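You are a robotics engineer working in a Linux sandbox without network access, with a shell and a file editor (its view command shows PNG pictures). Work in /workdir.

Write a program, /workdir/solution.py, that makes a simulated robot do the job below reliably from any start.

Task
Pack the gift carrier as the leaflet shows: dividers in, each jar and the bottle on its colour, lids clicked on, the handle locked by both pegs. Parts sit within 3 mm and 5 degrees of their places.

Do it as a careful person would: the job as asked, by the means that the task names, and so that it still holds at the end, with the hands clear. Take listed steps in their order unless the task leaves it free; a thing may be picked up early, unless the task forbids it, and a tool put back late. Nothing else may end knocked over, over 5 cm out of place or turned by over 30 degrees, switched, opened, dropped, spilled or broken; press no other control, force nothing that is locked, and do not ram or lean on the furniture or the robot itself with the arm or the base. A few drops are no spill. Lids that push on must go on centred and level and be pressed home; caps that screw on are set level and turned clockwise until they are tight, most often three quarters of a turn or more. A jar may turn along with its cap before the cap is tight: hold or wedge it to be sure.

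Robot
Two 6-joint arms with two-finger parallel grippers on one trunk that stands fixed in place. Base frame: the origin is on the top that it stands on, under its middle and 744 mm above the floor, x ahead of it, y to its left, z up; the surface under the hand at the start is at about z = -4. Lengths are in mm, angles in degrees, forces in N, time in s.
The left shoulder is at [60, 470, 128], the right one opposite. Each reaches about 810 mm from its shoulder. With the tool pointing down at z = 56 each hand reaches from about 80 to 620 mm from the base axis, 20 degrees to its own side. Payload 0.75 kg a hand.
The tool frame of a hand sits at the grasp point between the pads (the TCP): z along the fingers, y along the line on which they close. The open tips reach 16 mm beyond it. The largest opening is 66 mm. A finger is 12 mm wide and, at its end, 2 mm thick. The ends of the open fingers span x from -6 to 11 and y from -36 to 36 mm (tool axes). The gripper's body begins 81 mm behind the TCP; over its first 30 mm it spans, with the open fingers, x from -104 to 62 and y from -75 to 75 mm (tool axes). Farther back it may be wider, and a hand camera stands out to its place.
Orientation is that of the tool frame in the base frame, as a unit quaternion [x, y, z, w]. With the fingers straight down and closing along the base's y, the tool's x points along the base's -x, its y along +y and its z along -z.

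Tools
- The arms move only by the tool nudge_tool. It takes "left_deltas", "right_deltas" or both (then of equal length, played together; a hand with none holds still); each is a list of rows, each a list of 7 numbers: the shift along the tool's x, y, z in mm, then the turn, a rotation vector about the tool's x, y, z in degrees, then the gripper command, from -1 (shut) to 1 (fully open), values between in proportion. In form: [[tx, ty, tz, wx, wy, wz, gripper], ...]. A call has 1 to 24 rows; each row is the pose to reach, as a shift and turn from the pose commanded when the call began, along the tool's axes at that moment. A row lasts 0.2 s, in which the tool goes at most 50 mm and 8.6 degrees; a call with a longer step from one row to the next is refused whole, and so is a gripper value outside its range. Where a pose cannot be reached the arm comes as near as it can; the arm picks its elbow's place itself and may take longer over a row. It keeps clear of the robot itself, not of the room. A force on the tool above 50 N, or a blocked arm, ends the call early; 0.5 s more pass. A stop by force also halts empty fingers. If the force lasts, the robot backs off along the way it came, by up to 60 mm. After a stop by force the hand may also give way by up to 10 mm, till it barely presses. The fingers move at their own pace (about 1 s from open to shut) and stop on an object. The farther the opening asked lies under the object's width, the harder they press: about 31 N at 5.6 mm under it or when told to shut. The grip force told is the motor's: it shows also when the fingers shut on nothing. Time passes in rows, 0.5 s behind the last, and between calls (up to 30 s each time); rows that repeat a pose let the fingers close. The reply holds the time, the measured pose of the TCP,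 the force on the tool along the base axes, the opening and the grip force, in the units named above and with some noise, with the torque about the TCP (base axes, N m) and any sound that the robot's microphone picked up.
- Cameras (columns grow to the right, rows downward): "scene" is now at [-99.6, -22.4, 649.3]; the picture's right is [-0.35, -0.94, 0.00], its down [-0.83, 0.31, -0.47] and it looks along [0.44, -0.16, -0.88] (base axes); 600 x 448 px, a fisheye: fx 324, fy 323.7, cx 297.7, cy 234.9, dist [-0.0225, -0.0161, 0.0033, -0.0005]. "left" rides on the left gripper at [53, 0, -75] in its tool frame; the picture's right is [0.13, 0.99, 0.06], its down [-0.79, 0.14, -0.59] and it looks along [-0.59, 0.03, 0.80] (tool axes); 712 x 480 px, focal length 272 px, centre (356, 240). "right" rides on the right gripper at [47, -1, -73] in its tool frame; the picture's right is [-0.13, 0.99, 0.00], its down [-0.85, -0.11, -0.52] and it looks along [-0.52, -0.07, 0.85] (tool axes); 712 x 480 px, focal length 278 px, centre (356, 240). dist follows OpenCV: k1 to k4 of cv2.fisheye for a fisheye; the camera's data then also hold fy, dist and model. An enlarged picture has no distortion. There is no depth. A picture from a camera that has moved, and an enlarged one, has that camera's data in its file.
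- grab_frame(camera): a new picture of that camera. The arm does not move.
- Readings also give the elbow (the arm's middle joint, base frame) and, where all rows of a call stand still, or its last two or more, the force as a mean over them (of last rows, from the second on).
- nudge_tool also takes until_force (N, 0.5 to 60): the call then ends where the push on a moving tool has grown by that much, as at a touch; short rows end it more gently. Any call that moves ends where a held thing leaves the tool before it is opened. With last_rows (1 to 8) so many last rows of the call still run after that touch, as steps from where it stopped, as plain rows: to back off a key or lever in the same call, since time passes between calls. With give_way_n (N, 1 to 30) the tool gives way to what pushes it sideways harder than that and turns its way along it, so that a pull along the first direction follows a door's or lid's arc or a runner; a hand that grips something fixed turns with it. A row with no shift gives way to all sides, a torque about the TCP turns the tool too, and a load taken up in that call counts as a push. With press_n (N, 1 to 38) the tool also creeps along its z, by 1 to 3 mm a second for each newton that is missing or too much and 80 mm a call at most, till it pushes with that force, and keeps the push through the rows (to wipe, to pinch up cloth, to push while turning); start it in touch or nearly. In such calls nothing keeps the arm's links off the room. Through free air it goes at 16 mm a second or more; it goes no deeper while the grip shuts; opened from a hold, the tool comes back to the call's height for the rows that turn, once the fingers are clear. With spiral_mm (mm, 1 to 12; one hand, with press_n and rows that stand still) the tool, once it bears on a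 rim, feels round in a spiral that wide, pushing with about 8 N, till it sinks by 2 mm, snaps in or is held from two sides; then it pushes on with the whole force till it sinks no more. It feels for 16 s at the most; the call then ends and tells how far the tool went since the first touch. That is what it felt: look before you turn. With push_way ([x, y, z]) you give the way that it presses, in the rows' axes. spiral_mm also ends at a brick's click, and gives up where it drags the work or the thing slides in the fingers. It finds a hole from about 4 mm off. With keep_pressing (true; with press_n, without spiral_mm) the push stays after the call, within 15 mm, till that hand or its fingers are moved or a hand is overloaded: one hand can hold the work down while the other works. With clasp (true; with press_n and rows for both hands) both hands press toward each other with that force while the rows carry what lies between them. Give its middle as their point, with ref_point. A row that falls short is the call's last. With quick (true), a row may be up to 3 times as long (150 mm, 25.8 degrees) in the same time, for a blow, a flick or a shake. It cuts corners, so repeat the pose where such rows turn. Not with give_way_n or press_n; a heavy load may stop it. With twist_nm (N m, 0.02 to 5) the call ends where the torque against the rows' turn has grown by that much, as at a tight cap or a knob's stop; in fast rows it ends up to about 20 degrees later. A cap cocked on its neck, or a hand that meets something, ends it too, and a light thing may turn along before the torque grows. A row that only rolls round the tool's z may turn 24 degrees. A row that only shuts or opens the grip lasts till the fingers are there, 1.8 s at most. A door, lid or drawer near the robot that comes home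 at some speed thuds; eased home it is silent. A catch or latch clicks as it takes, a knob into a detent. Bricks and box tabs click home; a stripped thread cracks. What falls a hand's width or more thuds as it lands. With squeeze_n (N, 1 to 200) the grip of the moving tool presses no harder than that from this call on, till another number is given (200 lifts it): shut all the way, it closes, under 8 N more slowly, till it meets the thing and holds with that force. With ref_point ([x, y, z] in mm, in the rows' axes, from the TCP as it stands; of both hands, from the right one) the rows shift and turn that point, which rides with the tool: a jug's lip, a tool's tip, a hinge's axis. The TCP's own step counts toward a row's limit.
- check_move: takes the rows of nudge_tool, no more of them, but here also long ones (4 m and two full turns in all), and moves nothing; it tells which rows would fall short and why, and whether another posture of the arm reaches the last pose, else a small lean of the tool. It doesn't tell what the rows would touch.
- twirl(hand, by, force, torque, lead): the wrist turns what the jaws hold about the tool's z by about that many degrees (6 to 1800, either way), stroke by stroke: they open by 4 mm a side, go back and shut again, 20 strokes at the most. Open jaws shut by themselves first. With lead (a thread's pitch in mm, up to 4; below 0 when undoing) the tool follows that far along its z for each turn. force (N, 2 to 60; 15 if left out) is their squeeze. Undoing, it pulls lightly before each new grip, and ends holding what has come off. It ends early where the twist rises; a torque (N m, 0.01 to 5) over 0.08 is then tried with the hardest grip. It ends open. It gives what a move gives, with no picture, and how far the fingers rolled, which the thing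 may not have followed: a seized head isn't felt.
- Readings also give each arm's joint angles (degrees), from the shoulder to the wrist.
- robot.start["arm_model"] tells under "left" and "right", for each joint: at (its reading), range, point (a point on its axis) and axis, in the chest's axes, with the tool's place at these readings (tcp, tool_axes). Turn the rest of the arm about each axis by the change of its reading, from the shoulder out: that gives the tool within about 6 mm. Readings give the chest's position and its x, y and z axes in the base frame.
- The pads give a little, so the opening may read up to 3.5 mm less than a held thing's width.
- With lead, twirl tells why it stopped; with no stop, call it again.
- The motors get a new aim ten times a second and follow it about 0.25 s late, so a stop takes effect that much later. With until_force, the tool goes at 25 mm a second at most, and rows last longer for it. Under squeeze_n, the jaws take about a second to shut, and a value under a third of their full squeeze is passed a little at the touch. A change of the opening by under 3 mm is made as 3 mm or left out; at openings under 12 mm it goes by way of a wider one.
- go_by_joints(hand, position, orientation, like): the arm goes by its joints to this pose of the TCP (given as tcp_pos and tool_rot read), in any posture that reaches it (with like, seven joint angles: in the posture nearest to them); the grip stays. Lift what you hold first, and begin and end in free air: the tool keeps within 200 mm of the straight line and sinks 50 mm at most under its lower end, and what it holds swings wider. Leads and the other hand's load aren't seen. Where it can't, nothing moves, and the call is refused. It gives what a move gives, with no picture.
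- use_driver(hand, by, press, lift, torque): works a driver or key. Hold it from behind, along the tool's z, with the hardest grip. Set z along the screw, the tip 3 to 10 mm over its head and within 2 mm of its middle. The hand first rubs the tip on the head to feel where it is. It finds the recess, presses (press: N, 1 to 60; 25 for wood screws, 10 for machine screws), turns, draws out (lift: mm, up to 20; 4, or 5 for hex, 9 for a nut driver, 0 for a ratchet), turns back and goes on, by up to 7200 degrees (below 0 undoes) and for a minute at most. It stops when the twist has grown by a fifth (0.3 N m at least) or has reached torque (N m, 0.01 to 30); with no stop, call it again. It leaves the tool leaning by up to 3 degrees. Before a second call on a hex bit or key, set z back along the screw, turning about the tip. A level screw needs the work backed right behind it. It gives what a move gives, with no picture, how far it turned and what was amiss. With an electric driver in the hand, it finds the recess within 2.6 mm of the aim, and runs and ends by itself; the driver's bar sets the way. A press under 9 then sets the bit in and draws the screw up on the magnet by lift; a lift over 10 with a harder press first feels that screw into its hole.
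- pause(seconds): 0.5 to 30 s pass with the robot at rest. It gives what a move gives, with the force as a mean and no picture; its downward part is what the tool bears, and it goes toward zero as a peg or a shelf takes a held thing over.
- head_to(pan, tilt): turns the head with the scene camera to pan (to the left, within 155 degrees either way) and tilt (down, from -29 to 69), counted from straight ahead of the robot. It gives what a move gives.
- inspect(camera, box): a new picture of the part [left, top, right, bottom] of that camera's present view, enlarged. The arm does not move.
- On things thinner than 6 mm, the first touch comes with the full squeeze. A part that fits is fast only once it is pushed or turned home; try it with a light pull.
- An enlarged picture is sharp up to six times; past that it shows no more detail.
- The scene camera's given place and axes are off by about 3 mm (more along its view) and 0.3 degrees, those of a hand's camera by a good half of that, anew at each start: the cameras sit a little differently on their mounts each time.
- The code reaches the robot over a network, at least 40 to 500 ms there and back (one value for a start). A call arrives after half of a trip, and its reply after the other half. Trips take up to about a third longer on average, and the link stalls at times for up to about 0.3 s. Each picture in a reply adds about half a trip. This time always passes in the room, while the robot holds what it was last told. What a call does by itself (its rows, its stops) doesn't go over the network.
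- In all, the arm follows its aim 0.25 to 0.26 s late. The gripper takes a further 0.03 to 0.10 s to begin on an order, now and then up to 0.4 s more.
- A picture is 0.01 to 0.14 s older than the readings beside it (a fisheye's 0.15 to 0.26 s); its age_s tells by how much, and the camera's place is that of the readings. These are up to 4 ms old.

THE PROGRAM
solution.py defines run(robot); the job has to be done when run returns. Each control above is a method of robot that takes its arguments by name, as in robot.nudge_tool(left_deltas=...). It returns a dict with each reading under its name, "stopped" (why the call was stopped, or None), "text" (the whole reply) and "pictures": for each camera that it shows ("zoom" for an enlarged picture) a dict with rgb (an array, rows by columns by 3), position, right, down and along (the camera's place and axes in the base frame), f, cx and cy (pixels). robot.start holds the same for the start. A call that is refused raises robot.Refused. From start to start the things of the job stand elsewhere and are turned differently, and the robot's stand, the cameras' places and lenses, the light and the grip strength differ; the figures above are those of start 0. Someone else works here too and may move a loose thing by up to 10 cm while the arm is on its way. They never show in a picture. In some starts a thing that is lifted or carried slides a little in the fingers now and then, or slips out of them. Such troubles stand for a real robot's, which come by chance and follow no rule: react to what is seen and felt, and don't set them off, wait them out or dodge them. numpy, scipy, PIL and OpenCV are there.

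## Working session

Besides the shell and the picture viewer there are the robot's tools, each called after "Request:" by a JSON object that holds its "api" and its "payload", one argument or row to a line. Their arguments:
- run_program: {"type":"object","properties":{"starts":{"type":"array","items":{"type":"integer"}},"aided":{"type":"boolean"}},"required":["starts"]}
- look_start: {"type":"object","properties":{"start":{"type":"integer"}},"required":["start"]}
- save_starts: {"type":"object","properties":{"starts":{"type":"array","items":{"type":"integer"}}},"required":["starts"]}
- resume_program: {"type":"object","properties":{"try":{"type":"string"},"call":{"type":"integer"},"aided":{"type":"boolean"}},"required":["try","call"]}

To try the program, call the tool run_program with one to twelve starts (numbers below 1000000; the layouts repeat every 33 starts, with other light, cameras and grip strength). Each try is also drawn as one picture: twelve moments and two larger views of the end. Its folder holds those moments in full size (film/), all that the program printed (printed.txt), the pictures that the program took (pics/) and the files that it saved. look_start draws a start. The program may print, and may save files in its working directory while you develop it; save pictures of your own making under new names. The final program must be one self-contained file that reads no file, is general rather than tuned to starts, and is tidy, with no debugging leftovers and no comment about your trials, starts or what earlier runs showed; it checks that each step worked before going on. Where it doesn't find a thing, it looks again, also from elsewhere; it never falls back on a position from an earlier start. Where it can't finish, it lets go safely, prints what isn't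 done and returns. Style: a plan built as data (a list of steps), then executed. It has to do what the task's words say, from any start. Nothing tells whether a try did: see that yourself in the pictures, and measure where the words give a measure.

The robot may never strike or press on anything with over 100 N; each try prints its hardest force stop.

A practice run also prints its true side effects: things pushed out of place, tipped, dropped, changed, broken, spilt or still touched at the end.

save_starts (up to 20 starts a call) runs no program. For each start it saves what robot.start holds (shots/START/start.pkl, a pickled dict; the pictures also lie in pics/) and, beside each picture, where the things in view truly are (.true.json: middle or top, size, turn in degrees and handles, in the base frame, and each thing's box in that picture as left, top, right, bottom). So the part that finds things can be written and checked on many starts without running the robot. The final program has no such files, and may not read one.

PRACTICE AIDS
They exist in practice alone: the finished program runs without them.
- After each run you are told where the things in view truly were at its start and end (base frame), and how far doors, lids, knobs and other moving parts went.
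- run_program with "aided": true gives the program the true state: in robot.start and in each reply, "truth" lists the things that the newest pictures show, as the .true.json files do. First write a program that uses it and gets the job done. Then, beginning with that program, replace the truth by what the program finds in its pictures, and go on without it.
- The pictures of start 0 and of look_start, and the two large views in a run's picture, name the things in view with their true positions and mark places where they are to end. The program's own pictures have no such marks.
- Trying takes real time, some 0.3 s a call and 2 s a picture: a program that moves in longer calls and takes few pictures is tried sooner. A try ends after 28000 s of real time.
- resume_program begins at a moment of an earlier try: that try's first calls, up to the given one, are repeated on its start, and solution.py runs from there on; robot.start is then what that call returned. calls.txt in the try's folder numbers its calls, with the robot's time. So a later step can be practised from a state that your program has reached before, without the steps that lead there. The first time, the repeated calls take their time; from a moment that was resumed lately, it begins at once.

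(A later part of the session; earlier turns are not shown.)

```bash
cd /workdir && cat src/d_kin.py src/e_arm.py src/f_scene.py
```

```text
# ---------------------------------------------------------------- the arms' kinematics

SIDES = {"left": 1, "right": -1}
UPPER, CRANK, FORE, HAND = 300.0, 60.0, 300.0, 199.7


def shoulder(side):
    return np.array([60.0, 470.0 * SIDES[side], 128.0])


def linkage(side, q):
    """Tool pose, and a point on each joint's axis and its direction."""
    waist = rz(q[0])
    upper = waist @ ry(q[1])
    fore = upper @ ry(q[2]) @ rz(q[3])
    hand = fore @ ry(q[4]) @ rz(q[5])
    base = shoulder(side)
    elbow = base + upper @ [CRANK, 0, UPPER]
    wrist = elbow + FORE * fore[:, 2]
    return (pose(hand, wrist + HAND * hand[:, 2]), np.array([base, base, elbow, wrist, wrist, wrist]),
            np.array([EZ, waist[:, 1], waist[:, 1], fore[:, 2], fore[:, 1], hand[:, 2]]))


def forward(side, q):
    return linkage(side, q)[0]


def inverse(side, T):
    """Joint angles, elbow up, for one tool pose or many."""
    w = T[..., :3, 3] - HAND * T[..., :3, 2] - shoulder(side)
    a, d, bend = np.hypot(CRANK, UPPER), norm(w, axis=-1), np.arctan2(CRANK, UPPER)
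    q0 = np.arctan2(w[..., 1], w[..., 0])
    q1 = (np.arctan2(np.hypot(w[..., 0], w[..., 1]), w[..., 2]) - bend
          - np.arccos(np.clip((a * a + d * d - FORE ** 2) / (2 * a * d), -1, 1)))
    q2 = np.pi + bend - np.arccos(np.clip((a * a + FORE ** 2 - d * d) / (2 * a * FORE), -1, 1))
    y = np.stack([-np.sin(q0), np.cos(q0), 0 * q0], -1)
    z = np.stack([np.cos(q0) * np.sin(q1 + q2), np.sin(q0) * np.sin(q1 + q2), np.cos(q1 + q2)], -1)
    M = np.stack([np.cross(y, z), y, z], -2) @ T[..., :3, :3]
    return np.stack([q0, q1, q2, np.arctan2(M[..., 1, 2], M[..., 0, 2]),
                     np.arccos(np.clip(M[..., 2, 2], -1, 1)), np.arctan2(M[..., 2, 1], -M[..., 2, 0])], -1) / RAD


def jacobian(side, q):
    """Shift and turn of the tool, along the base's axes, for one degree of each joint."""
    T, points, axes = linkage(side, q)
    return np.vstack([np.cross(axes, T[:3, 3] - points).T * RAD, axes.T])


def gravity(side, q):
    """Rough torque of the arm's own weight on each joint (N m)."""
    _, points, axes = linkage(side, q)
    torque = np.zeros(6)
    for weight, centre, joints in ((8, (points[1] + points[2]) / 2, 2), (7, (points[2] + points[3]) / 2, 3),
                                   (9, points[3] + 80 * axes[5], 6)):
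        torque[:joints] += 1e-3 * weight * (np.cross(EZ, centre - points) * axes).sum(1)[:joints]
    return torque


def strain(side, q, spare=0.0):
    """A cost of postures: small where they are easy, infinite where a joint has less than spare to go."""
    waist, upper, elbow, roll, pitch, last = np.moveaxis(q, -1, 0)
    beyond_foot = SIDES[side] * np.sin(waist * RAD) * upper
    possible = np.min([elbow - 23, 170 - elbow, 72 - abs(upper), 82 - abs(roll), pitch - 13, 124 - pitch,
                       170 - abs(last), 165 - abs(waist), 16 - beyond_foot], axis=0) > spare
    cost = ((np.maximum(60 - elbow, 0) / 22) ** 2 + (np.maximum(35 - pitch, 0) / 15) ** 2
            + (roll / 60) ** 2 + (last / 150) ** 2)
    return np.where(possible, cost, np.inf)


def down(yaw=0.0, tilt=0.0):
    """The tool pointing down and, by tilt, toward the direction yaw."""
    return rz(yaw) @ ry(180 - tilt)


# The gripper along the tool's axes. A finger is given by sections: z, then its span in x and in y.
PAD = np.array([3.0, 0.0, 12.0])
FINGER = np.array([(16, -2.5, 8.5, 0, 2.5), (0, -8, 13, 0, 9), (-20, -15, 19, 1, 17.5),
                   (-40, -22, 30, 4, 30), (-52, -25, 32, 4, 35), (-66, -25, 32, 4, 35)])
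BODY = np.array([((-22, -75, -101), (33, 75, -72)), ((20, -14, -98), (66, 14, -66)),
                 ((-116, -24, -140), (-38, 24, -92)), ((-40, -26, -225), (26, 26, -84))])


def finger_sections(gap, levels):
    x0, x1, y0, y1 = (np.interp(-np.array(levels), -FINGER[:, 0], column) for column in FINGER.T[1:])
    ring = [(x, y + gap / 2, levels) for x in (x0, (x0 + x1) / 2, x1) for y in (y0, y1)]
    points = np.transpose(ring, (0, 2, 1)).reshape(-1, 3)
    return [points, points * (1, -1, 1)]


def hand_blocks(gap):
    """The corners of convex blocks that make up the gripper."""
    return finger_sections(gap, FINGER[:, 0]) + [patch(*box.T) for box in BODY]


def hand_points(gap):
    """Points on the gripper; those on its body lie a little outside it."""
    points = finger_sections(gap, np.array([16, 10, 3, -5, -14, -25, -38, -52, -66.0]))
    for low, high in BODY[:3] + [[-3], [3]]:
        xs, ys = (np.linspace(a, b, int((b - a) / 18) + 2) for a, b in zip(low[:2], high[:2]))
        points += [patch(xs, ys, [high[2]]), patch(xs[[0, -1]], ys[::2], [low[2]])]
    return np.vstack(points + [patch((-45, 0, 45), (-35, 0, 35), (-135, -170, -205, -240))])


# ---------------------------------------------------------------- moving a soft arm

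OPEN = 66.0
STIFFNESS = np.array([85, 265, 240, 57, 110, 25]) * RAD


class Setback(Exception):
    """Something did not go as planned; the step may be tried again."""


class Arm:
    """One arm. Its motors rest off their aims by a sag and a friction play, which are learnt as it
    moves; its readings are off by errors that are found from the hand camera's pictures."""

    def __init__(self, robot, side):
        self.robot, self.side = robot, side
        self.home = pose(down(), (330, 440 if side == "left" else -500, 280))
        self.offsets, self.footing, self.fix = np.zeros(6), np.eye(4), np.eye(4)
        self.tool = Frame(np.eye(4))
        self.pads = Frame(shift(*PAD), self.tool)
        self.held, self.opening = None, OPEN
        self.play, self.doubt = np.zeros(12), spread(*[0.15] * 6, *[0.06] * 6)
        self.read(robot.start)
        self.aim = self.tool.T.copy()
        self.told_mount = inv(self.aim) @ camera_pose(robot.start["pictures"][side])
        self.camera = Frame(self.told_mount.copy(), self.tool)

    def read(self, reply):
        self.gap, self.heard = reply[self.side + "_finger_gap"], reply["text"].lower()
        turn = Rotation.from_quat(reply[self.side + "_tool_rot"]).as_matrix()
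        self.stand_at(pose(turn, reply[self.side + "_tcp_pos"]))

    def stand_at(self, reading):
        self.q = inverse(self.side, reading)
        self.tool.T = self.fix @ self.model()

    def model(self):
        return self.footing @ forward(self.side, self.q + self.offsets)

    def keep_fix(self):
        """Take the tool's frame, as pictures have just placed it, as right for this neighbourhood."""
        self.fix = rigid(self.tool.T @ inv(self.model()))

    def drop_fix(self):
        self.fix, self.tool.T = np.eye(4), self.model()

    def joints(self, T):
        return inverse(self.side, inv(self.fix @ self.footing) @ T) - self.offsets

    def lag(self, q, ways):
        """How far the aims lie from the joints when these last moved in the given ways."""
        load = gravity(self.side, q)
        sag = -load * (0, 0.17, 0.1, 0.8, 0.6, 0)
        friction = np.array([0.15, 0.15 + 0.1 * abs(load[1]), 0.1 + 0.08 * abs(load[2]), 0.1, 0.14, 0.15])
        return sag + self.play[:6] + ways * (friction + self.play[6:])

    def learn(self, ways):
        moved = np.eye(6)[abs(ways) == 1]
        H = np.hstack([moved, moved * ways])
        back = moved @ inv(jacobian(self.side, self.q))
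        noise = back @ spread(0.3, 0.3, 0.3, 0.15, 0.15, 0.15) @ back.T + 0.04 ** 2 * np.eye(len(H))
        gain = self.doubt @ H.T @ inv(H @ self.doubt @ H.T + noise)
        surprise = inverse(self.side, self.aim) - self.q - self.lag(self.q, ways)
        self.play += gain @ moved @ np.clip(surprise, -0.6, 0.6)
        self.doubt -= gain @ H @ self.doubt

    def send(self, aims):
        """Command these poses, one a row."""
        rows = [T for A, B in zip([self.aim, *aims], aims) for T in straight(A, B, 48, 8.3)]
        for first in range(0, len(rows), 24):
            part = rows[first:first + 24]
            deltas = [[*between(self.aim, T).tolist(), 2 * self.opening / OPEN - 1] for T in part]
            self.aim = rigid(part[-1])
            self.take(self.robot.nudge_tool(**{self.side + "_deltas": deltas}))

    def take(self, reply):
        self.read(reply)
        if reply["stopped"]:
            self.aim = forward(self.side, self.q)
            raise Setback(f"the {self.side} arm was stopped: {reply['stopped']}")

    def move(self, poses, push=(0, 0, 0), free=True):
        """Lead the tool through these poses, and end with a push (N) on what it touches."""
        path = self.joints(np.array(poses))
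        ways = np.clip(np.diff([self.q, *path], axis=0) * len(path) / 0.06, -1, 1)
        extra = 1e-3 * jacobian(self.side, path[-1])[:3].T @ push / RAD / STIFFNESS
        far = min(norm(poses[-1][:3, 3] - self.tool.T[:3, 3]) + 3 * abs(path[-1] - self.q).max(), 250)
        self.doubt += spread(*[0.02 + 0.0005 * far] * 6, *[0.008] * 6)
        self.send([forward(self.side, q + self.lag(q, way) + extra * (i + 1) / len(path))
                   for i, (q, way) in enumerate(zip(path, ways))])
        if free:
            self.learn(ways[-1])

    def glide(self, T, step=6.0, free=True):
        self.move(straight(self.tool.T, T, step, 2.5), free=free)

    def settle(self, T, within, step=6.0, tries=4):
        """Glide to a pose and correct till the tool is that near it, sideways."""
        for _ in range(tries):
            self.glide(T, step)
            miss, turn = self.tool.T[:3, 3] - T[:3, 3], rotvec(self.tool.T @ inv(T))
            if norm([*miss * (1, 1, 0.5), *turn * (0.5, 0.5, 1)]) < within:
                break

    def relax(self):
        """Stay, and push on nothing."""
        self.move([self.tool.T] * 2, free=False)

    def fingers(self, opening):
        self.opening = float(np.clip(opening, 0, OPEN))
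        self.send([self.aim] * 2)
        self.doubt += spread(0, 0.08, 0.06, 0.05, 0.08, 0, *[0] * 6)

    def go_home_by_joints(self):
        """A move to a pose given outright, after which the commanded pose is known exactly."""
        self.aim = self.home.copy()
        self.take(self.robot.go_by_joints(hand=self.side, position=self.home[:3, 3].tolist(),
                                          orientation=Rotation.from_matrix(self.home[:3, :3]).as_quat().tolist()))

    def blocks(self):
        """Convex blocks, in the world, that cover the arm."""
        _, points, _ = linkage(self.side, self.q + self.offsets)
        cube = patch(*[(-34, 34)] * 3)
        limbs = [np.vstack([cube + points[i], cube + points[i + 1]]) for i in (1, 2)]
        return [apply(self.tool.T, block) for block in hand_blocks(self.gap)] + limbs

    def view(self):
        picture = self.robot.grab_frame(camera=self.side)["pictures"][self.side]
        self.stand_at(camera_pose(picture) @ inv(self.told_mount))
        view = View(picture, self.camera)
        view.cover(self.blocks()[:2], 5)
        return view


# ---------------------------------------------------------------- what is on the table

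# For each kind: how many there are, the ways it stands, and its hue, leeway in hue and least chroma.
Kind = namedtuple("Kind", "number rests hue leeway chroma")
KINDS = {
    "handle": Kind(1, turned(180, 2.5), 32, 25, 0.4),
    "long divider": Kind(1, turned(180, 3, shift(z=3)), 43, 25, 0.25),
    "short divider": Kind(2, turned(180, 4, shift(z=3)), 43, 25, 0.25),
    "bottle": Kind(1, [np.eye(4)], -143, 35, 0.3),
    "jar": Kind(5, [np.eye(4)], 0, 180, 0.2),
    "lid": Kind(5, [np.eye(4)], 58, 30, 0.0),
    "peg": Kind(2, turned(360, 15), -2, 24, 0.2),
}
SURE = 0.55


class Scene:
    """The things on the table, and the cameras that tell where they are."""

    def __init__(self, robot, arms):
        self.robot, self.arms = robot, arms
        self.level, self.scale, self.white = 0.0, 1.0, np.zeros(3)
        self.things = [Thing("stand", SHAPES["stand"], np.eye(4))]
        self.carrier = None
        robot.head_to(pan=0, tilt=64)
        self.fisheye = robot.grab_frame(camera="scene")["pictures"]["scene"]
        self.head = Frame(shift(*self.fisheye["position"]))

    def new(self, kind, T):
        return Thing(kind, SHAPES[kind].scaled(self.scale), T)

    def all(self, *kinds):
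        return [thing for thing in self.things if thing.kind in kinds]

    def loose(self, *kinds):
        return [thing for thing in self.all(*(kinds or KINDS)) if thing.parent is None]

    def packed(self):
        return [thing for thing in self.things if self.carrier in thing.chain()]

    def zoom(self, points):
        """An enlarged picture of these points from the scene camera."""
        lens = self.fisheye
        c = apply(inv(camera_pose(lens)), points)
        across = np.hypot(c[:, :1], c[:, 1:2]) + 1e-9
        angle = np.arctan2(across, c[:, 2:])
        angle *= np.polyval([*lens["dist"][::-1], 1], angle ** 2)
        uv = (lens["cx"], lens["cy"]) + angle * c[:, :2] / across * (lens["f"], lens["fy"])
        box = np.clip([uv.min(0) - 3, uv.max(0) + 3], 0, lens["rgb"].shape[1::-1]).astype(int)
        picture = self.robot.inspect(camera="scene", box=box.ravel().tolist())["pictures"]["zoom"]
        view = View(picture, Frame(inv(shift(*lens["position"])) @ camera_pose(picture), self.head))
        view.cover([block for arm in self.arms for block in arm.blocks()], 4)
        return view

    def overview(self):
        return [self.zoom(patch(xs, ys, [0])) for xs in ((-130, 200), (180, 640))
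                for ys in ((-560, -170), (-190, 190), (170, 560))]

    def tint(self, views, thing, points):
        """Hue and chroma at some points of a thing."""
        colour = colour_at(views, thing, points, self.things)
        if colour is None:
            return 0.0, -1.0
        r, g, b = colour - self.white
        warm, green = r - (g + b) / 2, 0.866 * (g - b)
        return np.arctan2(green, warm) / RAD, np.hypot(green, warm)

    @staticmethod
    def resting(thing, reach, height):
        """The covariance, along its own axes, of a thing that may have slid on what it rests on."""
        half = norm(np.ptp(thing.shape.bounds(), axis=0)) / 2
        axes = block_diag(*[thing.W[:3, :3]] * 2)
        turn = 0.1 if len(thing.shape.drums) and abs(thing.W[2, 2]) > 0.9 else 75 * reach / half
        return axes.T @ spread(reach, reach, height, 0.05, 0.05, turn) @ axes

    def refit(self, views, thing, reach=2.0, height=0.3):
        """Fit a thing that rests on something. Gives how well it fits and how much of it is seen."""
        prior = self.resting(thing, reach, height)
        views = [view for view in views if view.shows(view.project(apply(thing.W, thing.shape.points))).any()]
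        if not views:
            return 0.0, 0.0
        share = fit(views, [thing], {thing: prior}, self.things)[1][thing][0]
        eye = apply(inv(thing.W), views[0].frame.W[:3, 3])
        facing = (~thing.shape.hides(eye, thing.shape.edges(eye)[0], -0.25)).sum()
        seen = np.vstack([visible_edges(view, thing, self.things)[0] for view in views])
        return share, len(np.unique(seen.round(1), axis=0)) / facing

    def clashes(self, thing):
        """Whether a thing would stand inside a known one."""
        middle = thing.shape.bounds().mean(0)
        points = apply(thing.W, np.vstack([thing.shape.points, middle]))
        return any(other.shape.distance(apply(inv(other.W), points)).min() < -2.2
                   for other in self.things if other.kind != "rack")

    def find(self, chart, kind, rests=None):
        """Add the things of a kind that are not yet known and that the chart shows."""
        spec, found = KINDS[kind], []
        for score, T in chart.sweep(SHAPES[kind].scaled(self.scale), rests or spec.rests, 8 + 5 * spec.number):
            thing = self.new(kind, T)
            share, seen = self.refit(chart.views, thing, height=2.0 if "divider" in kind else 0.5)
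            thing.hue, chroma = self.tint(chart.views, thing, thing.shape.paint)
            gleams = kind == "lid" and 0 <= chroma < 0.35 and score > 0.6
            coloured = gleams or abs(wrap(thing.hue - spec.hue)) <= spec.leeway and chroma > max(spec.chroma, 0.15)
            if share > SURE and seen > 0.3 and coloured:
                found.append((share * min(seen + 0.2, 1) ** 0.3 + 0.5 * score, thing))
        for merit, thing in sorted(found, key=lambda entry: -entry[0]):
            if merit > 0.85 and len(self.all(kind)) < spec.number and not self.clashes(thing):
                self.things.append(thing)
                chart.erase(thing)

    def update(self, views):
        """Forget the loose things that are no longer in their places, and look for all that are missing."""
        for thing in self.loose():
            before = thing.T
            share, seen = self.refit(views, thing)
            if seen < 0.3:
                thing.T = before
            elif share < SURE:
                self.things.remove(thing)
        chart = Chart(views, self.level)
        for thing in self.things:
            chart.erase(thing)
        for kind, spec in KINDS.items():
            if len(self.all(kind)) < spec.number:
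                self.find(chart, kind)
        return chart

    def add_best(self, views, things):
        shares = [self.refit(views, thing)[0] for thing in things]
        if max(shares, default=0) < 0.5:
            return None
        self.things.append(things[int(np.argmax(shares))])
        return self.things[-1]

    def find_carrier(self, views):
        """Find the carrier and a first measure of the kit's size."""
        chart = Chart(views, self.level)
        hits = [(*hit, k) for k in (0.92, 0.96, 1.0, 1.04, 1.08)
                for hit in chart.sweep(SHAPES["carrier"].scaled(k), turned(180, 3), 1, step=4)]
        _, T, self.scale = max(hits, key=lambda hit: hit[0], default=(0, np.eye(4), 1))
        carrier = self.new("carrier", T)
        for reach in (12, 3):
            share = fit(views, [carrier], {carrier: spread(reach, reach, reach, 0, 0, 1)})[1][carrier][0]
        if share < SURE:
            raise Setback("the carrier is not to be seen")
        larger = (chart.eye[2] - self.level) / (chart.eye[2] - carrier.T[2, 3])
        self.scale *= larger
        self.carrier = self.new("carrier", pose(rz(heading(carrier.T)),
                                                chart.eye + larger * (carrier.T[:3, 3] - chart.eye)))
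        self.things.append(self.carrier)
        self.find_leaflet(chart)

    def find_leaflet(self, chart):
        """The leaflet is to be kept clear of, and its paper tells what white looks like."""
        card, found = SHAPES["leaflet"].scaled(self.scale ** 0.36), []
        for score, T in chart.sweep(card, turned(70, 1.5, pose(rz(-35))), 150):
            leaflet = Thing("leaflet", card, T)
            fifths = [colour_at(chart.views, leaflet, points) for points in np.array_split(card.paint, 5)]
            if T[0, 3] > self.carrier.T[0, 3] + 60 and all(colour is not None for colour in fifths):
                found.append((score + np.min(fifths, axis=1).mean(), leaflet))
        found.sort(key=lambda entry: -entry[0])
        leaflet = self.add_best(chart.views, [leaflet for _, leaflet in found[:10]])
        if leaflet:
            self.white = colour_at(chart.views, leaflet, card.paint)

    def find_rack(self, views):
        self.add_best(views, [self.new("rack", shift(z=self.level - divider.T[2, 3]) @ divider.T @ shift(y=y))
                              for divider in self.all("long divider", "short divider")
                              for y in np.array([-40, 0, 40]) * self.scale])

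    def calibrate(self, looks, views):
        """From looks at the carrier (arm, joints, camera as seen, its covariance): the errors of
        the arms' readings and camera mounts, the table's height and the kit's size."""
        sigma = np.array([5, 5, 8, 1, 0.02] + 2 * [0.7, 0.7, 0.7, 2, 2, 2] + 2 * [2, 2, 2.5, 0.2, 0.2, 0.2]
                         + 2 * [1.5, 1.5, 1.5, 0.25, 0.25, 0.01])

        def parts(u):
            x, errors = u * sigma, {}
            for arm, offsets, mount, foot in zip(self.arms, *x[5:].reshape(3, 2, 6)):
                base = shift(*shoulder(arm.side))
                errors[arm] = offsets, arm.told_mount @ twist(mount), base @ twist(foot) @ inv(base)
            return self.carrier.T @ pose(rz(x[3]), x[:3]), 1 + x[4], errors

        def misses(u):
            carrier, larger, errors = parts(u)
            rows = [u]
            for arm, q, camera, covariance in looks:
                offsets, mount, footing = errors[arm]
                model = footing @ forward(arm.side, q + offsets) @ mount
                miss = between(carrier @ pose(camera[:3, :3], larger * camera[:3, 3]), model)
                root = np.linalg.cholesky(covariance + spread(0.2, 0.2, 0.2, 0.06, 0.06, 0.06))
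                rows.append(np.linalg.solve(root, miss))
            return np.concatenate(rows)

        rough = least_squares(misses, 0 * sigma, method="lm").x
        self.carrier.T, larger, errors = parts(least_squares(misses, rough, loss="soft_l1", f_scale=2.0).x)
        self.scale, self.level = self.scale * larger, self.carrier.T[2, 3]
        self.carrier.shape = SHAPES["carrier"].scaled(self.scale)
        for arm in self.arms:
            arm.offsets, arm.camera.T, arm.footing = errors[arm]
            arm.drop_fix()
        fit(views, [self.carrier], {self.head: spread(4, 4, 5, 0.35, 0.35, 0.35)})
        for leaflet in self.all("leaflet"):
            leaflet.T[2, 3] = self.level
            self.refit(views, leaflet, 5)

    def clearance(self, poses, points, ignore=(), enough=25.0, table=True):
        """For each pose: how near the points that ride with it come to the table or to a thing."""
        poses = np.asarray(poses)
        world = points @ poses[:, :3, :3].transpose(0, 2, 1) + poses[:, None, :3, 3]
        gap = np.minimum(world[..., 2] - (self.level if table else -np.inf), enough)
        for thing in self.things:
            if not any(frame in ignore for frame in thing.chain()):
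                corners = apply(thing.W, thing.shape.corners())
                low, high = corners.min(0) - enough, corners.max(0) + enough
                near = (world[..., 0] > low[0]) & (world[..., 1] > low[1]) & (world < high).all(-1)
                gap[near] = np.minimum(gap[near], thing.shape.distance(apply(inv(thing.W), world[near])))
        return gap.min(1)
```

```bash
cd /workdir && cat src/g_ways.py src/h_hands.py src/i_job.py
```

```text
# ---------------------------------------------------------------- choosing holds and ways

# For each kind: the turn after which it looks the same, its width between the pads, where the finger
# tips may hold it (x, z), how far it goes into its seat, the way out of the seat along its own axes,
# how far off it may be where it goes in, and the push (N) that seats it.
Part = namedtuple("Part", "period width holds depth out play push")
PARTS = {
    "long divider": Part(180, 8, [(0, 18), (-12, 18), (12, 18)], 34, EZ, 0.5, 4),
    "short divider": Part(180, 8, [(-20, 18), (20, 18), (-32, 18), (32, 18)], 34, EZ, 0.5, 4),
    "jar": Part(15, 44, [(0, 37.5)], 34, EZ, 2.0, 0),
    "bottle": Part(15, 44, [(0, 44)], 34, EZ, 2.0, 0),
    "lid": Part(15, 45, [(0, 4)], 13, EZ, 0.6, 36),
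    "handle": Part(180, 24, [(0, 113), (-30, 113), (30, 113)], 36, EZ, 0.6, 4),
    "peg": Part(360, 16, [(-11, 3)], 21.4, -EX, 0.8, 4),
}
TILTS = (0, 12, -12, 24, -24, 36, -36, 48, -48)
ROOM_TO_TAKE, ROOM_TO_LEAVE = 12.0, 7.0

# A carry: the tool's pose on the thing where it is taken and where it is left, and where that is.
Carry = namedtuple("Carry", "cost arm thing taken left place")


def holds(scene, thing):
    """Poses of the tool in the part's frame, each with a cost."""
    part, found = PARTS[thing.kind], []
    for (x, z), tilt, yaw in itertools.product(part.holds, TILTS, (0, 180) if part.period == 360 else (0,)):
        height = z * scene.scale + 4 * np.cos(tilt * RAD) + 5.5 * abs(np.sin(tilt * RAD))
        pads = pose(down(yaw, tilt), (x * scene.scale, 0, height))
        found.append(((tilt / 30) ** 2 + abs(x) / 25, pads @ shift(*-PAD)))
    return found


def reach_costs(scene, thing, T, seated=False, ignore=()):
    """For each arm and each hold of a part at T: the cost of the best of its like poses, and that pose.
    The hand comes down from above, and at a seat it goes the last stroke the way the part goes in."""
    part = PARTS[thing.kind]
    points = hand_points(min(part.width * scene.scale + (ROOM_TO_LEAVE if seated else ROOM_TO_TAKE), OPEN))
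    back = T[:3, :3] @ part.out * (part.depth + 12) if seated else 45 * EZ
    way = np.array([shift(*back * s) for s in (0, 0.3, 1)] + [shift(*back + z * EZ) for z in (30, 70, 110)])
    best = []
    for arm, (own, hold) in itertools.product(scene.arms, holds(scene, thing)):
        grips = np.array(turned(360, part.period, hold))
        poses = way @ (T @ grips)[:, None]
        cost = own / 2 + strain(arm.side, arm.joints(poses[:, [0, 3]]), 6).mean(1)
        able = np.flatnonzero(np.isfinite(cost))
        if len(able):
            gaps = scene.clearance(poses[able].reshape(-1, 4, 4), points, [thing, *ignore]).reshape(len(able), -1)
            cost[able] += np.where(gaps.min(1) > 0.6, (10 / np.maximum(gaps, 0.6)) @ (0.5, 0.5, 0.5, 1, 1, 1), np.inf)
        best.append((cost.min(), arm, grips[cost.argmin()]))
    return best


def best_carry(thing, starts, ends, place=None):
    return min((Carry(take + leave, arm, thing, taken, left, place)
                for (take, arm, taken), (leave, _, left) in zip(starts, ends)), key=lambda carry: carry.cost)


def free_places(scene, thing, near, room, number=3):
    """Poses on the table, not far from a point, where the part would have most room."""
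    rests = np.array(turned(PARTS[thing.kind].period, 45))
    footprint = thing.shape.points[::4] * (1, 1, 0) + 5 * EZ
    places = []
    for x, y in itertools.product(range(60, 500, 30), range(-390, 400, 30)):
        poses = shift(x, y, scene.level) @ rests
        gaps = scene.clearance(poses, footprint, [thing], room, table=False)
        good = gaps > max(15, 0.6 * gaps.max())
        if good.any():
            places.append((gaps[good].mean() - 0.06 * norm((x, y) - np.array(near)), poses[good]))
    chosen = []
    for _, poses in sorted(places, key=lambda place: -place[0]):
        if len(chosen) < number and all(norm(poses[0, :2, 3] - other[0, :2, 3]) > 70 for other in chosen):
            chosen.append(poses)
    return [T for poses in chosen for T in poses]


def carry_toward(scene, thing, seat, ignore=()):
    """The best carry to a seat, or to a place on the table from where a new hold gets there."""
    starts, ends = reach_costs(scene, thing, thing.W, False, ignore), reach_costs(scene, thing, seat, True, ignore)
    options = [best_carry(thing, starts, ends)]
    if options[0].cost > 22 and all(np.isfinite([cost for cost, _, _ in costs]).any() for costs in (starts, ends)):
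        for place in free_places(scene, thing, (140, 0), 45):
            stop = reach_costs(scene, thing, place)
            first = best_carry(thing, starts, stop, place)
            options.append(first._replace(cost=max(first.cost, best_carry(thing, stop, ends).cost) + 8))
    return min(options, key=lambda carry: carry.cost)


def plan_carry(scene, thing, seat):
    """The next carry that helps to get a part to its seat; it may be of a neighbour that is in the way."""
    options = [carry_toward(scene, thing, seat)]
    for other in scene.loose("handle", "bottle", "jar", "lid", "peg"):
        near = other.shape.distance(apply(inv(other.W), [thing.W[:3, 3], seat[:3, 3]])).min() < 150
        if options[0].cost > 28 and near and other is not thing:
            eased = carry_toward(scene, thing, seat, [other]).cost + 18
            if eased < options[0].cost:
                starts = reach_costs(scene, other, other.W)
                for place in free_places(scene, other, other.W[:2, 3], 130):
                    aside = best_carry(other, starts, reach_costs(scene, other, place), place)
                    options.append(aside._replace(cost=eased + 0.1 * aside.cost))
    best = min(options, key=lambda carry: carry.cost)
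    if not np.isfinite(best.cost):
        raise Setback(f"no hand can take the {thing.kind} to its place")
    return best


def within_reach(arm, T):
    """The pose, shifted toward or away from the shoulder as little as is needed to reach it."""
    away = unit((T[:3, 3] - HAND * T[:3, 2] - shoulder(arm.side))[:2])
    nearby = (shift(*d * away) @ T for d in sorted(range(-120, 130, 8), key=abs))
    return next((P for P in nearby if np.isfinite(strain(arm.side, arm.joints(P)))), T)


def swing(arm, A, B, inward):
    """Poses from A to B round the shoulder, drawn inward halfway, turning the way the wrist can."""
    a, b, centre = arm.joints(A), arm.joints(B), shoulder(arm.side)
    turn = (b[0] - b[5]) - (a[0] - a[5])
    turn += rotvec(B[:3, :3] @ (rz(turn) @ A[:3, :3]).T)[2]
    rest = rotvec((rz(turn) @ A[:3, :3]).T @ B[:3, :3])
    ends = [complex(*(T[:2, 3] - centre[:2])) for T in (A, B)]
    bearings, radii = np.angle(ends), np.abs(ends)
    length = norm([np.ptp(bearings) * radii.max(), np.ptp(radii) + 3 * abs(inward), A[2, 3] - B[2, 3]])
    poses = []
    for s in np.linspace(0, 1, int(max(length / 26, abs(turn) / 7, norm(rest) / 5)) + 2):
        radius = radii @ (1 - s, s) - inward * np.sin(np.pi * s)
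        at = radius * np.exp(1j * bearings @ (1 - s, s)) + complex(*centre[:2])
        poses.append(pose(rz(s * turn) @ A[:3, :3] @ rot(s * rest), (at.real, at.imag, (1 - s) * A[2, 3] + s * B[2, 3])))
    return poses


def route(scene, arm, B):
    """The lowest clear way from where the tool is to B: up, across and down."""
    A, points, ignore = arm.tool.T, hand_points(max(arm.gap, arm.opening)), [arm.tool]
    if arm.held:
        points = np.vstack([points, apply(inv(A) @ arm.held.W, arm.held.shape.points[::2])])
    hang = -min((points @ T[2, :3]).min() for T in (A, B))
    lowest = scene.level + hang + (35 if arm.held else 115)
    for room, height, inward in itertools.product((16, 8), np.arange(lowest, 340, 15), (0, 70, -70, 150)):
        C, D = (within_reach(arm, shift(z=height - T[2, 3]) @ T) if T[2, 3] < height else T for T in (A, B))
        up, across, drop = straight(A, C, 14), swing(arm, C, D, inward), straight(D, B, 14)
        across[1:-1] = [within_reach(arm, T) for T in across[1:-1]]
        if (np.isfinite(strain(arm.side, arm.joints(np.array(across[1:])))).all()
                and scene.clearance(across, points, ignore, room).min() >= room
                and scene.clearance(up + drop, points, ignore, 2).min() > 0):
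            return up + across[1:] + drop[:-1] + straight(([D] + drop)[-2], B, 7)
    raise Setback(f"the {arm.side} hand finds no clear way")


def viewpoints(scene, arm, number):
    """Postures, as unlike as can be, from which the hand's camera sees the whole carrier."""
    centre = scene.carrier.W[:3, 3]
    ahead = unit((centre - shoulder(arm.side)) * (1, 1, 0))
    corners = apply(scene.carrier.W, scene.carrier.shape.corners())
    poses = []
    for yaw, tilt, back, aside, height in itertools.product(range(0, 360, 20), (-25, 0, 25, 40), (0, 50, 100, 160, 230),
                                                            (-130, -60, 0, 60, 130), (165, 215)):
        T = pose(down(yaw, tilt), centre - back * ahead + aside * np.cross(EZ, ahead) + height * EZ)
        c = apply(inv(T @ arm.camera.T), corners)
        across, downward = (c[:, :2] / np.maximum(c[:, 2:], 1)).T
        if abs(across).max() < 1.0 and -0.8 < downward.min() and downward.mean() < -0.2:
            poses.append(T)
    poses = np.array(poses)
    poses = poses[(strain(arm.side, arm.joints(poses), 6) < 2.5) & (scene.clearance(poses, hand_points(OPEN)) > 24)]
    joints = arm.joints(poses) * (2, 1.5, 1, 1.5, 1, 1)
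    chosen = [int(joints[:, 5].argmin())]
    while len(chosen) < number:
        chosen.append(int(norm(joints[:, None] - joints[chosen], axis=2).min(1).argmax()))
    return poses[sorted(chosen, key=lambda i: joints[i, 5])]


# ---------------------------------------------------------------- taking, carrying and seating

def travel(scene, arm, T):
    """Take a hand to a pose, with the other one out of the way."""
    for other in scene.arms:
        if other is not arm:
            park(scene, other)
    arm.drop_fix()
    arm.move(route(scene, arm, T))


def park(scene, arm):
    arm.drop_fix()
    if norm(arm.tool.T[:3, 3] - arm.home[:3, 3]) > 40:
        arm.move(route(scene, arm, arm.home))


def study_arms(scene, views):
    """Look at the carrier from many postures, and so learn where the hands truly are."""
    shots = []
    for arm in scene.arms:
        for T in viewpoints(scene, arm, 7):
            travel(scene, arm, T)
            shots.append((arm, arm.view(), arm.q))
    for arm in scene.arms:
        park(scene, arm)
    for priors in ([spread(9, 9, 9, 3, 3, 3), spread(3, 3, 3, 1, 1, 1)], [spread(3, 3, 3, 1, 1, 1)]):
        looks = []
        for arm, view, q in shots:
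            view.frame = camera = Frame(arm.footing @ forward(arm.side, q + arm.offsets) @ arm.camera.T)
            for prior in priors:
                covariances, shares = fit([view], [scene.carrier], {camera: prior}, scene.things)
            if shares[scene.carrier][0] > SURE:
                looks.append((arm, q, inv(scene.carrier.W) @ camera.W, covariances[camera]))
        scene.calibrate(looks, views)
    if min(sum(look[0] is arm for look in looks) for arm in scene.arms) < 3:
        raise Setback("the hands' cameras do not show the carrier well enough")


def top_of(thing):
    return apply(thing.W, thing.shape.corners())[:, 2].max()


def check_hold(arm):
    """Raise a setback if the fingers have shut on nothing."""
    if arm.gap < PARTS[arm.held.kind].width * 0.9 - 4:
        raise Setback(f"the {arm.held.kind} is not in the fingers")


def locate(scene, arm, thing):
    """Find, with the hand's camera, just where the hand is against a thing that rests."""
    view, before = arm.view(), thing.T
    for coarse, reach in ((True, 4.0), (False, 1.5)):
        priors = {thing: scene.resting(thing, reach, 1.0), arm.tool: spread(0.3, 0.3, 1.0, 0.3, 0.3, 0.1)}
        share, count = fit([view], [thing], priors, scene.things, coarse)[1][thing]
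    if share < SURE or count < 25:
        thing.T = before
        raise Setback(f"the {thing.kind} is not where it was seen")
    arm.keep_fix()


def take(scene, carry):
    """Grip a thing and lift it."""
    arm, thing = carry.arm, carry.thing
    width = PARTS[thing.kind].width * scene.scale
    arm.opening = min(width + ROOM_TO_TAKE, OPEN)
    rise = top_of(thing) + 32 - (thing.W @ carry.taken)[2, 3]
    travel(scene, arm, shift(z=rise) @ thing.W @ carry.taken)
    locate(scene, arm, thing)
    arm.settle(shift(z=rise - 10) @ thing.W @ carry.taken, 1.5)
    arm.settle(thing.W @ carry.taken, 0.8)
    arm.fingers(0)
    if not width - 4.5 < arm.gap < width + 2.5:
        raise Setback(f"the fingers did not shut on the {thing.kind}")
    thing.attach(arm.pads)
    thing.T = thing.T @ carry.taken @ inv(carry.left)
    squared = inv(arm.pads.T) @ inv(carry.left)
    thing.T = pose(squared[:3, :3], (thing.T[0, 3], squared[1, 3], thing.T[2, 3]))
    arm.held = thing
    arm.glide(shift(z=30) @ arm.tool.T, free=False)
    check_hold(arm)


def watch(scene, arm, seat, reach=1.0):
    """Find, with two cameras, just how the held thing lies in the fingers and against its seat."""
    thing, carrier = arm.held, scene.carrier
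    check_hold(arm)
    around = scene.packed() if seat.parent else []
    hand = arm.view()
    zoom = scene.zoom(np.vstack([apply(t.W, t.shape.corners()) for t in (thing, *around)]))
    priors = {arm.pads: spread(*np.multiply((3, 0.7, 3, 1.5, 5, 1), reach))}
    if around:
        priors[carrier] = scene.resting(carrier, 2 * reach, 0.05)
        if fit([zoom], [carrier], {carrier: priors[carrier]}, scene.things)[1][carrier][0] < SURE:
            raise Setback("the carrier is not where it was seen")
        priors[arm.tool] = spread(0.7, 0.7, 0.5, 0.15, 0.15, 0.2)
        if seat.parent is not carrier:
            priors[seat.parent] = scene.resting(seat.parent, 1.0, 0.1)
    fit([hand, zoom], [thing], {arm.pads: priors[arm.pads]}, scene.things)
    shares = fit([hand, zoom], [thing, *seat.chain()[1:]], priors, scene.things, coarse=False)[1]
    arm.keep_fix()
    if shares[thing][0] < 0.4:
        raise Setback(f"the {thing.kind} is not to be seen in the fingers")


def nearest_like(thing, T):
    """Of the poses in which a part would look as at T, the one nearest to its own."""
    period = PARTS[thing.kind].period
    turn = heading(inv(T) @ thing.W)
    return T @ pose(rz(turn if period < 180 else turn - wrap(turn, period)))


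def let_go(scene, arm, parent=None):
    """Open the fingers and draw them back."""
    thing = arm.held
    arm.relax()
    thing.attach(parent)
    arm.held, arm.pads.T = None, shift(*PAD)
    arm.fingers(PARTS[thing.kind].width * scene.scale + ROOM_TO_LEAVE)
    arm.glide(shift(z=top_of(thing) + 32 - arm.tool.T[2, 3]) @ arm.tool.T, free=False)


def set_down(scene, arm, place):
    """Stand the held thing on the table."""
    thing = arm.held

    def tool_at(height):
        return shift(z=height) @ place @ inv(thing.W) @ arm.tool.T

    travel(scene, arm, tool_at(15))
    watch(scene, arm, Frame(place))
    arm.glide(tool_at(-3), 2, free=False)
    let_go(scene, arm)
    thing.T = place
    locate(scene, arm, thing)


def insert(scene, arm, seat):
    """Bring the held part to its seat, feel it in and press it home."""
    thing = arm.held
    part, rng = PARTS[thing.kind], np.random.default_rng(0)
    mouth = part.depth * scene.scale

    def tool_at(height, aside=(0, 0, 0)):
        return seat.W @ shift(*part.out * height + aside) @ inv(thing.W) @ arm.tool.T

    def way_left():
        corners = thing.shape.corners()
        return ((apply(inv(seat.W) @ thing.W, corners) - corners) @ part.out).max()

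    travel(scene, arm, tool_at(mouth + 10))
    watch(scene, arm, seat)
    for attempt in range(16):
        aside = np.cross(part.out, rng.normal(size=3)) * min(0.06 * attempt, 0.6)
        arm.settle(tool_at(mouth + 3, aside), part.play, 3)
        arm.glide(tool_at(mouth - 6, aside), 2, free=False)
        watch(scene, arm, seat, 0.4)
        if way_left() < mouth - 2:
            break
        arm.glide(tool_at(mouth + 9), 4, free=False)
    else:
        raise Setback(f"the {thing.kind} does not go in")
    for attempt in range(8):
        aside = np.cross(part.out, rng.normal(size=3)) * min(0.5 * attempt, 1.5)
        arm.glide(tool_at(0, aside), 3, free=False)
        arm.move([tool_at(-1, aside)] * (2 + part.push // 5), -part.push * seat.W[:3, :3] @ part.out, free=False)
        if way_left() < 2 + 1.5 * part.play or thing.kind == "lid":
            break
        arm.glide(tool_at(way_left() + 4), 3, free=False)
    else:
        raise Setback(f"the {thing.kind} does not go home")
    let_go(scene, arm, seat.parent)


def measure(scene, arm, thing, seat):
    """How far, in mm and in degrees, a part that was let go is from its seat."""
    views = [arm.view(), scene.zoom(np.vstack([apply(t.W, t.shape.corners()) for t in scene.packed()]))]
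    priors = {thing: spread(1.5, 1.5, 1.5, 2, 2, 1), scene.carrier: scene.resting(scene.carrier, 1.0, 0.05),
              arm.tool: spread(0.7, 0.7, 0.5, 0.15, 0.15, 0.2)}
    share = fit(views, [thing, scene.carrier], priors, scene.things, coarse=False)[1][thing][0]
    miss = between(nearest_like(thing, seat.W), thing.W)
    return (norm(miss[:3]), norm(miss[3:])) if share > 0.4 else (np.inf, np.inf)


# ---------------------------------------------------------------- the job

# A step puts a part of some kind (and hue) at a seat, given in the frame of the carrier or of the
# part of an earlier step.
Step = namedtuple("Step", "name kind seat on hue", defaults=(None, None))


def survey(robot):
    arms = [Arm(robot, side) for side in SIDES]
    for arm in arms:
        arm.go_home_by_joints()
    scene = Scene(robot, arms)
    views = scene.overview()
    scene.find_carrier(views)
    scene.update(views)
    study_arms(scene, views)
    scene.things = [thing for thing in scene.things if thing.kind not in KINDS]
    scene.update(views)
    scene.find_rack(views)
    return scene, views


def make_plan(scene, views):
    """The steps of the leaflet, with the colours that the carrier's cells show."""
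    def seat(x, y, z, yaw=0):
        return pose(rz(yaw), np.multiply((x, y, z), scene.scale))

    hues = {cell: scene.tint(views, scene.carrier, (band(10, [FLOOR + 0.4]) + (*cell, 0)) * scene.scale)[0]
            for cell in CELLS}
    blue = min(CELLS, key=lambda cell: abs(wrap(hues[cell] - KINDS["bottle"].hue)))
    cells = sorted((cell for cell in CELLS if cell != blue), key=lambda cell: cell[1] == blue[1])
    plan = [Step("long divider", "long divider", seat(0, 0, FLOOR))]
    plan += [Step(f"short divider {i}", "short divider", seat(x, 0, FLOOR, 90)) for i, x in enumerate((-30, 30), 1)]
    plan += [Step(f"jar {i}", "jar", seat(*cell, FLOOR), hue=hues[cell]) for i, cell in enumerate(cells, 1)]
    plan += [Step("bottle", "bottle", seat(*blue, FLOOR))]
    plan += [Step(f"lid {i}", "lid", seat(0, 0, 49), on=f"jar {i}") for i in range(1, 6)]
    plan += [Step("handle", "handle", seat(0, 0, 8.3))]
    plan += [Step(f"peg {i}", "peg", seat(x, 0, 20.6, yaw)) for i, (x, yaw) in enumerate(((-116.5, 0), (116.5, 180)), 1)]
    return plan


def choose(scene, step, plan, done):
    """The loose parts that would do for a step."""
    things = scene.loose(step.kind)
    if step.hue is not None and things:
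        steps = [other for other in plan if other.kind == step.kind and other.name not in done]
        unlike = abs(wrap(np.subtract.outer([other.hue for other in steps], [thing.hue for thing in things])))
        things = [things[j] for i, j in zip(*linear_sum_assignment(unlike ** 2)) if steps[i] is step]
    if not things:
        raise Setback(f"no {step.kind} for it is to be seen")
    return things


def perform(scene, step, plan, done):
    seat = Frame(step.seat, done[step.on] if step.on else scene.carrier)
    for _ in range(4):
        carry = min((plan_carry(scene, thing, seat.W) for thing in choose(scene, step, plan, done)),
                    key=lambda carry: carry.cost)
        take(scene, carry)
        if carry.place is None:
            break
        set_down(scene, carry.arm, carry.place)
    insert(scene, carry.arm, seat)
    miss, turn = measure(scene, carry.arm, carry.thing, seat)
    done[step.name] = carry.thing


def run(robot):
    scene, views = survey(robot)
    plan, done = make_plan(scene, views), {}
    execute(scene, plan, done)


def recover(scene):
    for arm in scene.arms:
        if arm.held and arm.gap < 3:
            scene.things.remove(arm.held)
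            arm.held, arm.pads.T = None, shift(*PAD)
        if arm.held:
            raise ValueError("holding")
        if arm.opening == 0:
            arm.fingers(arm.gap + ROOM_TO_LEAVE)
        if arm.tool.T[2, 3] < 150:
            arm.glide(shift(z=40) @ arm.tool.T, free=False)
        park(scene, arm)
    scene.update(scene.overview())


def execute(scene, plan, done):
    for step in plan:
        for _ in range(3):
            if step.name not in done:
                try:
                    perform(scene, step, plan, done)
                except Setback as setback:
                    print(f"{step.name}: {setback}")
                    recover(scene)
```

```bash
cd /workdir && cat exp/x_peg.py; cat runs/013_start4/log.txt | cut -c1-220 | tail -50
```

```text
def execute(scene, plan, done):
    _S.scene=scene;k=scene.scale
    for a in scene.arms: park(scene,a)
    def shot():
        v=scene.zoom(np.vstack([apply(t.W, t.shape.corners()) for t in scene.packed()]));fit([v],[scene.carrier],{scene.carrier:scene.resting(scene.carrier,5,.05)},scene.things)
    shot()
    def at(a,x):
        s=np.sign((inv(scene.carrier.W)@a.home)[0,3])
        return scene.carrier.W@pose(rz(90+90*s))@pose(down(0,45),(-x,0,28.5*k))@shift(-3,0,-16),scene.carrier.W[:3,0]*-s
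    for a in scene.arms:
        a.opening=0;a.move(route(scene,a,at(a,160*k)[0]));a.settle(at(a,143*k)[0],.8)
    for a in scene.arms: a.view()
    for F in (0,5,10,18,26,34,0):
        rows={}
        for a in scene.arms:
            T,d=at(a,139*k);q=a.joints(T);ex=1e-3*jacobian(a.side,q)[:3].T@(F*d)/RAD/STIFFNESS
            B=forward(a.side,q+a.lag(q,0*q)+ex);w=between(a.aim,B);rows[a.side+'_deltas']=[[*(w*s).tolist(),-1] for s in(.2,.4,.6,.8,1,1,1)];a.aim=B
        r=scene.robot.nudge_tool(**rows)
        for a in scene.arms: a.take(r)
        shot()
        _log('F',F,[(apply(inv(scene.carrier.W)@a.tool.T,[3,0,16]),r[a.side+'_force']) for a in scene.arms])
   1   830  mv 22 [ 330.00  440.00  280.00] miss [-0.17 -0.05 -2.75] [ 0.07  0.36 -0.06] gap 22.8
   2   830  fit [2] carrier 0.86/247 | carrier[-6.3 2.2 0.0 0.0 -0.0 1.3]
   3   836  mv 23 [ 294.90  196.50   36.30] miss [ 0.65  0.74  1.47] [ 0.06 -0.34  0.29] gap 0.0
   4   837  mv 3 [ 294.60  179.50   36.30] miss [-1.10  0.69 -1.34] [ 0.11  0.43  0.05] gap 0.0
   5   838  mv 1 [ 294.60  179.50   36.30] miss [-0.48  0.00 -0.75] [-0.10  0.07  0.03] gap 0.0
   7   846  mv 28 [ 288.30 -141.80   36.50] miss [-1.44  0.56 -0.89] [-0.25  0.03  0.17] gap 0.0
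   8   847  mv 3 [ 288.70 -124.80   36.50] miss [-0.22 -0.30  0.12] [ 0.10  0.09 -0.18] gap 0.0
  12   850  fit [12] carrier 0.85/247 | carrier[0.2 -0.3 -0.0 -0.0 0.0 -0.0]
  12   850  F 0 [(array([ 140.60,    0.07,   28.89]), [-1.0, 3.4, 0.2]), (array([-141.60,   -0.38,   29.59]), [-2.0, -4.0, 2.1])]
  14   853  fit [14] carrier 0.85/247 | carrier[0.0 -0.0 -0.0 -0.0 0.0 -0.0]
  14   853  F 5 [(array([ 140.47,    0.23,   28.86]), [-3.6, 6.7, 0.9]), (array([-141.57,   -0.84,   29.37]), [-1.3, -7.1, 0.2])]
  16   856  fit [16] carrier 0.85/247 | carrier[0.0 -0.0 -0.0 -0.0 0.0 -0.0]
  16   856  F 10 [(array([140.45,  -0.42,  29.29]), [-1.8, 10.5, 0.3]), (array([-141.42,   -1.12,   29.68]), [-3.6, -13.5, 1.5])]
  18   858  fit [18] carrier 0.85/247 | carrier[0.0 -0.0 -0.0 -0.0 0.0 -0.0]
  18   858  F 18 [(array([140.14,  -1.53,  29.61]), [-2.1, 16.2, -1.0]), (array([-141.41,   -1.30,   30.01]), [-4.8, -23.1, 0.7])]
  20   861  fit [20] carrier 0.86/247 | carrier[0.0 -0.0 -0.0 -0.0 0.0 -0.0]
  20   861  F 26 [(array([139.95,  -1.30,  30.07]), [-2.1, 26.6, -0.4]), (array([-141.53,   -3.79,   30.79]), [-4.6, -29.7, 2.0])]
  22   864  fit [22] carrier 0.86/247 | carrier[-0.0 -0.0 -0.0 -0.0 0.0 0.0]
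  22   864  F 34 [(array([139.96,  -1.82,  30.38]), [-3.2, 36.0, -0.2]), (array([-141.64,   -4.08,   30.79]), [-5.2, -36.8, 1.1])]
  24   867  fit [24] carrier 0.86/247 | carrier[0.0 -0.0 -0.0 -0.0 0.0 0.0]
  24   867  F 0 [(array([140.56,  -0.34,  29.37]), [-1.9, 1.4, 0.7]), (array([-141.42,   -2.93,   30.61]), [-1.5, -4.6, 1.7])]
```

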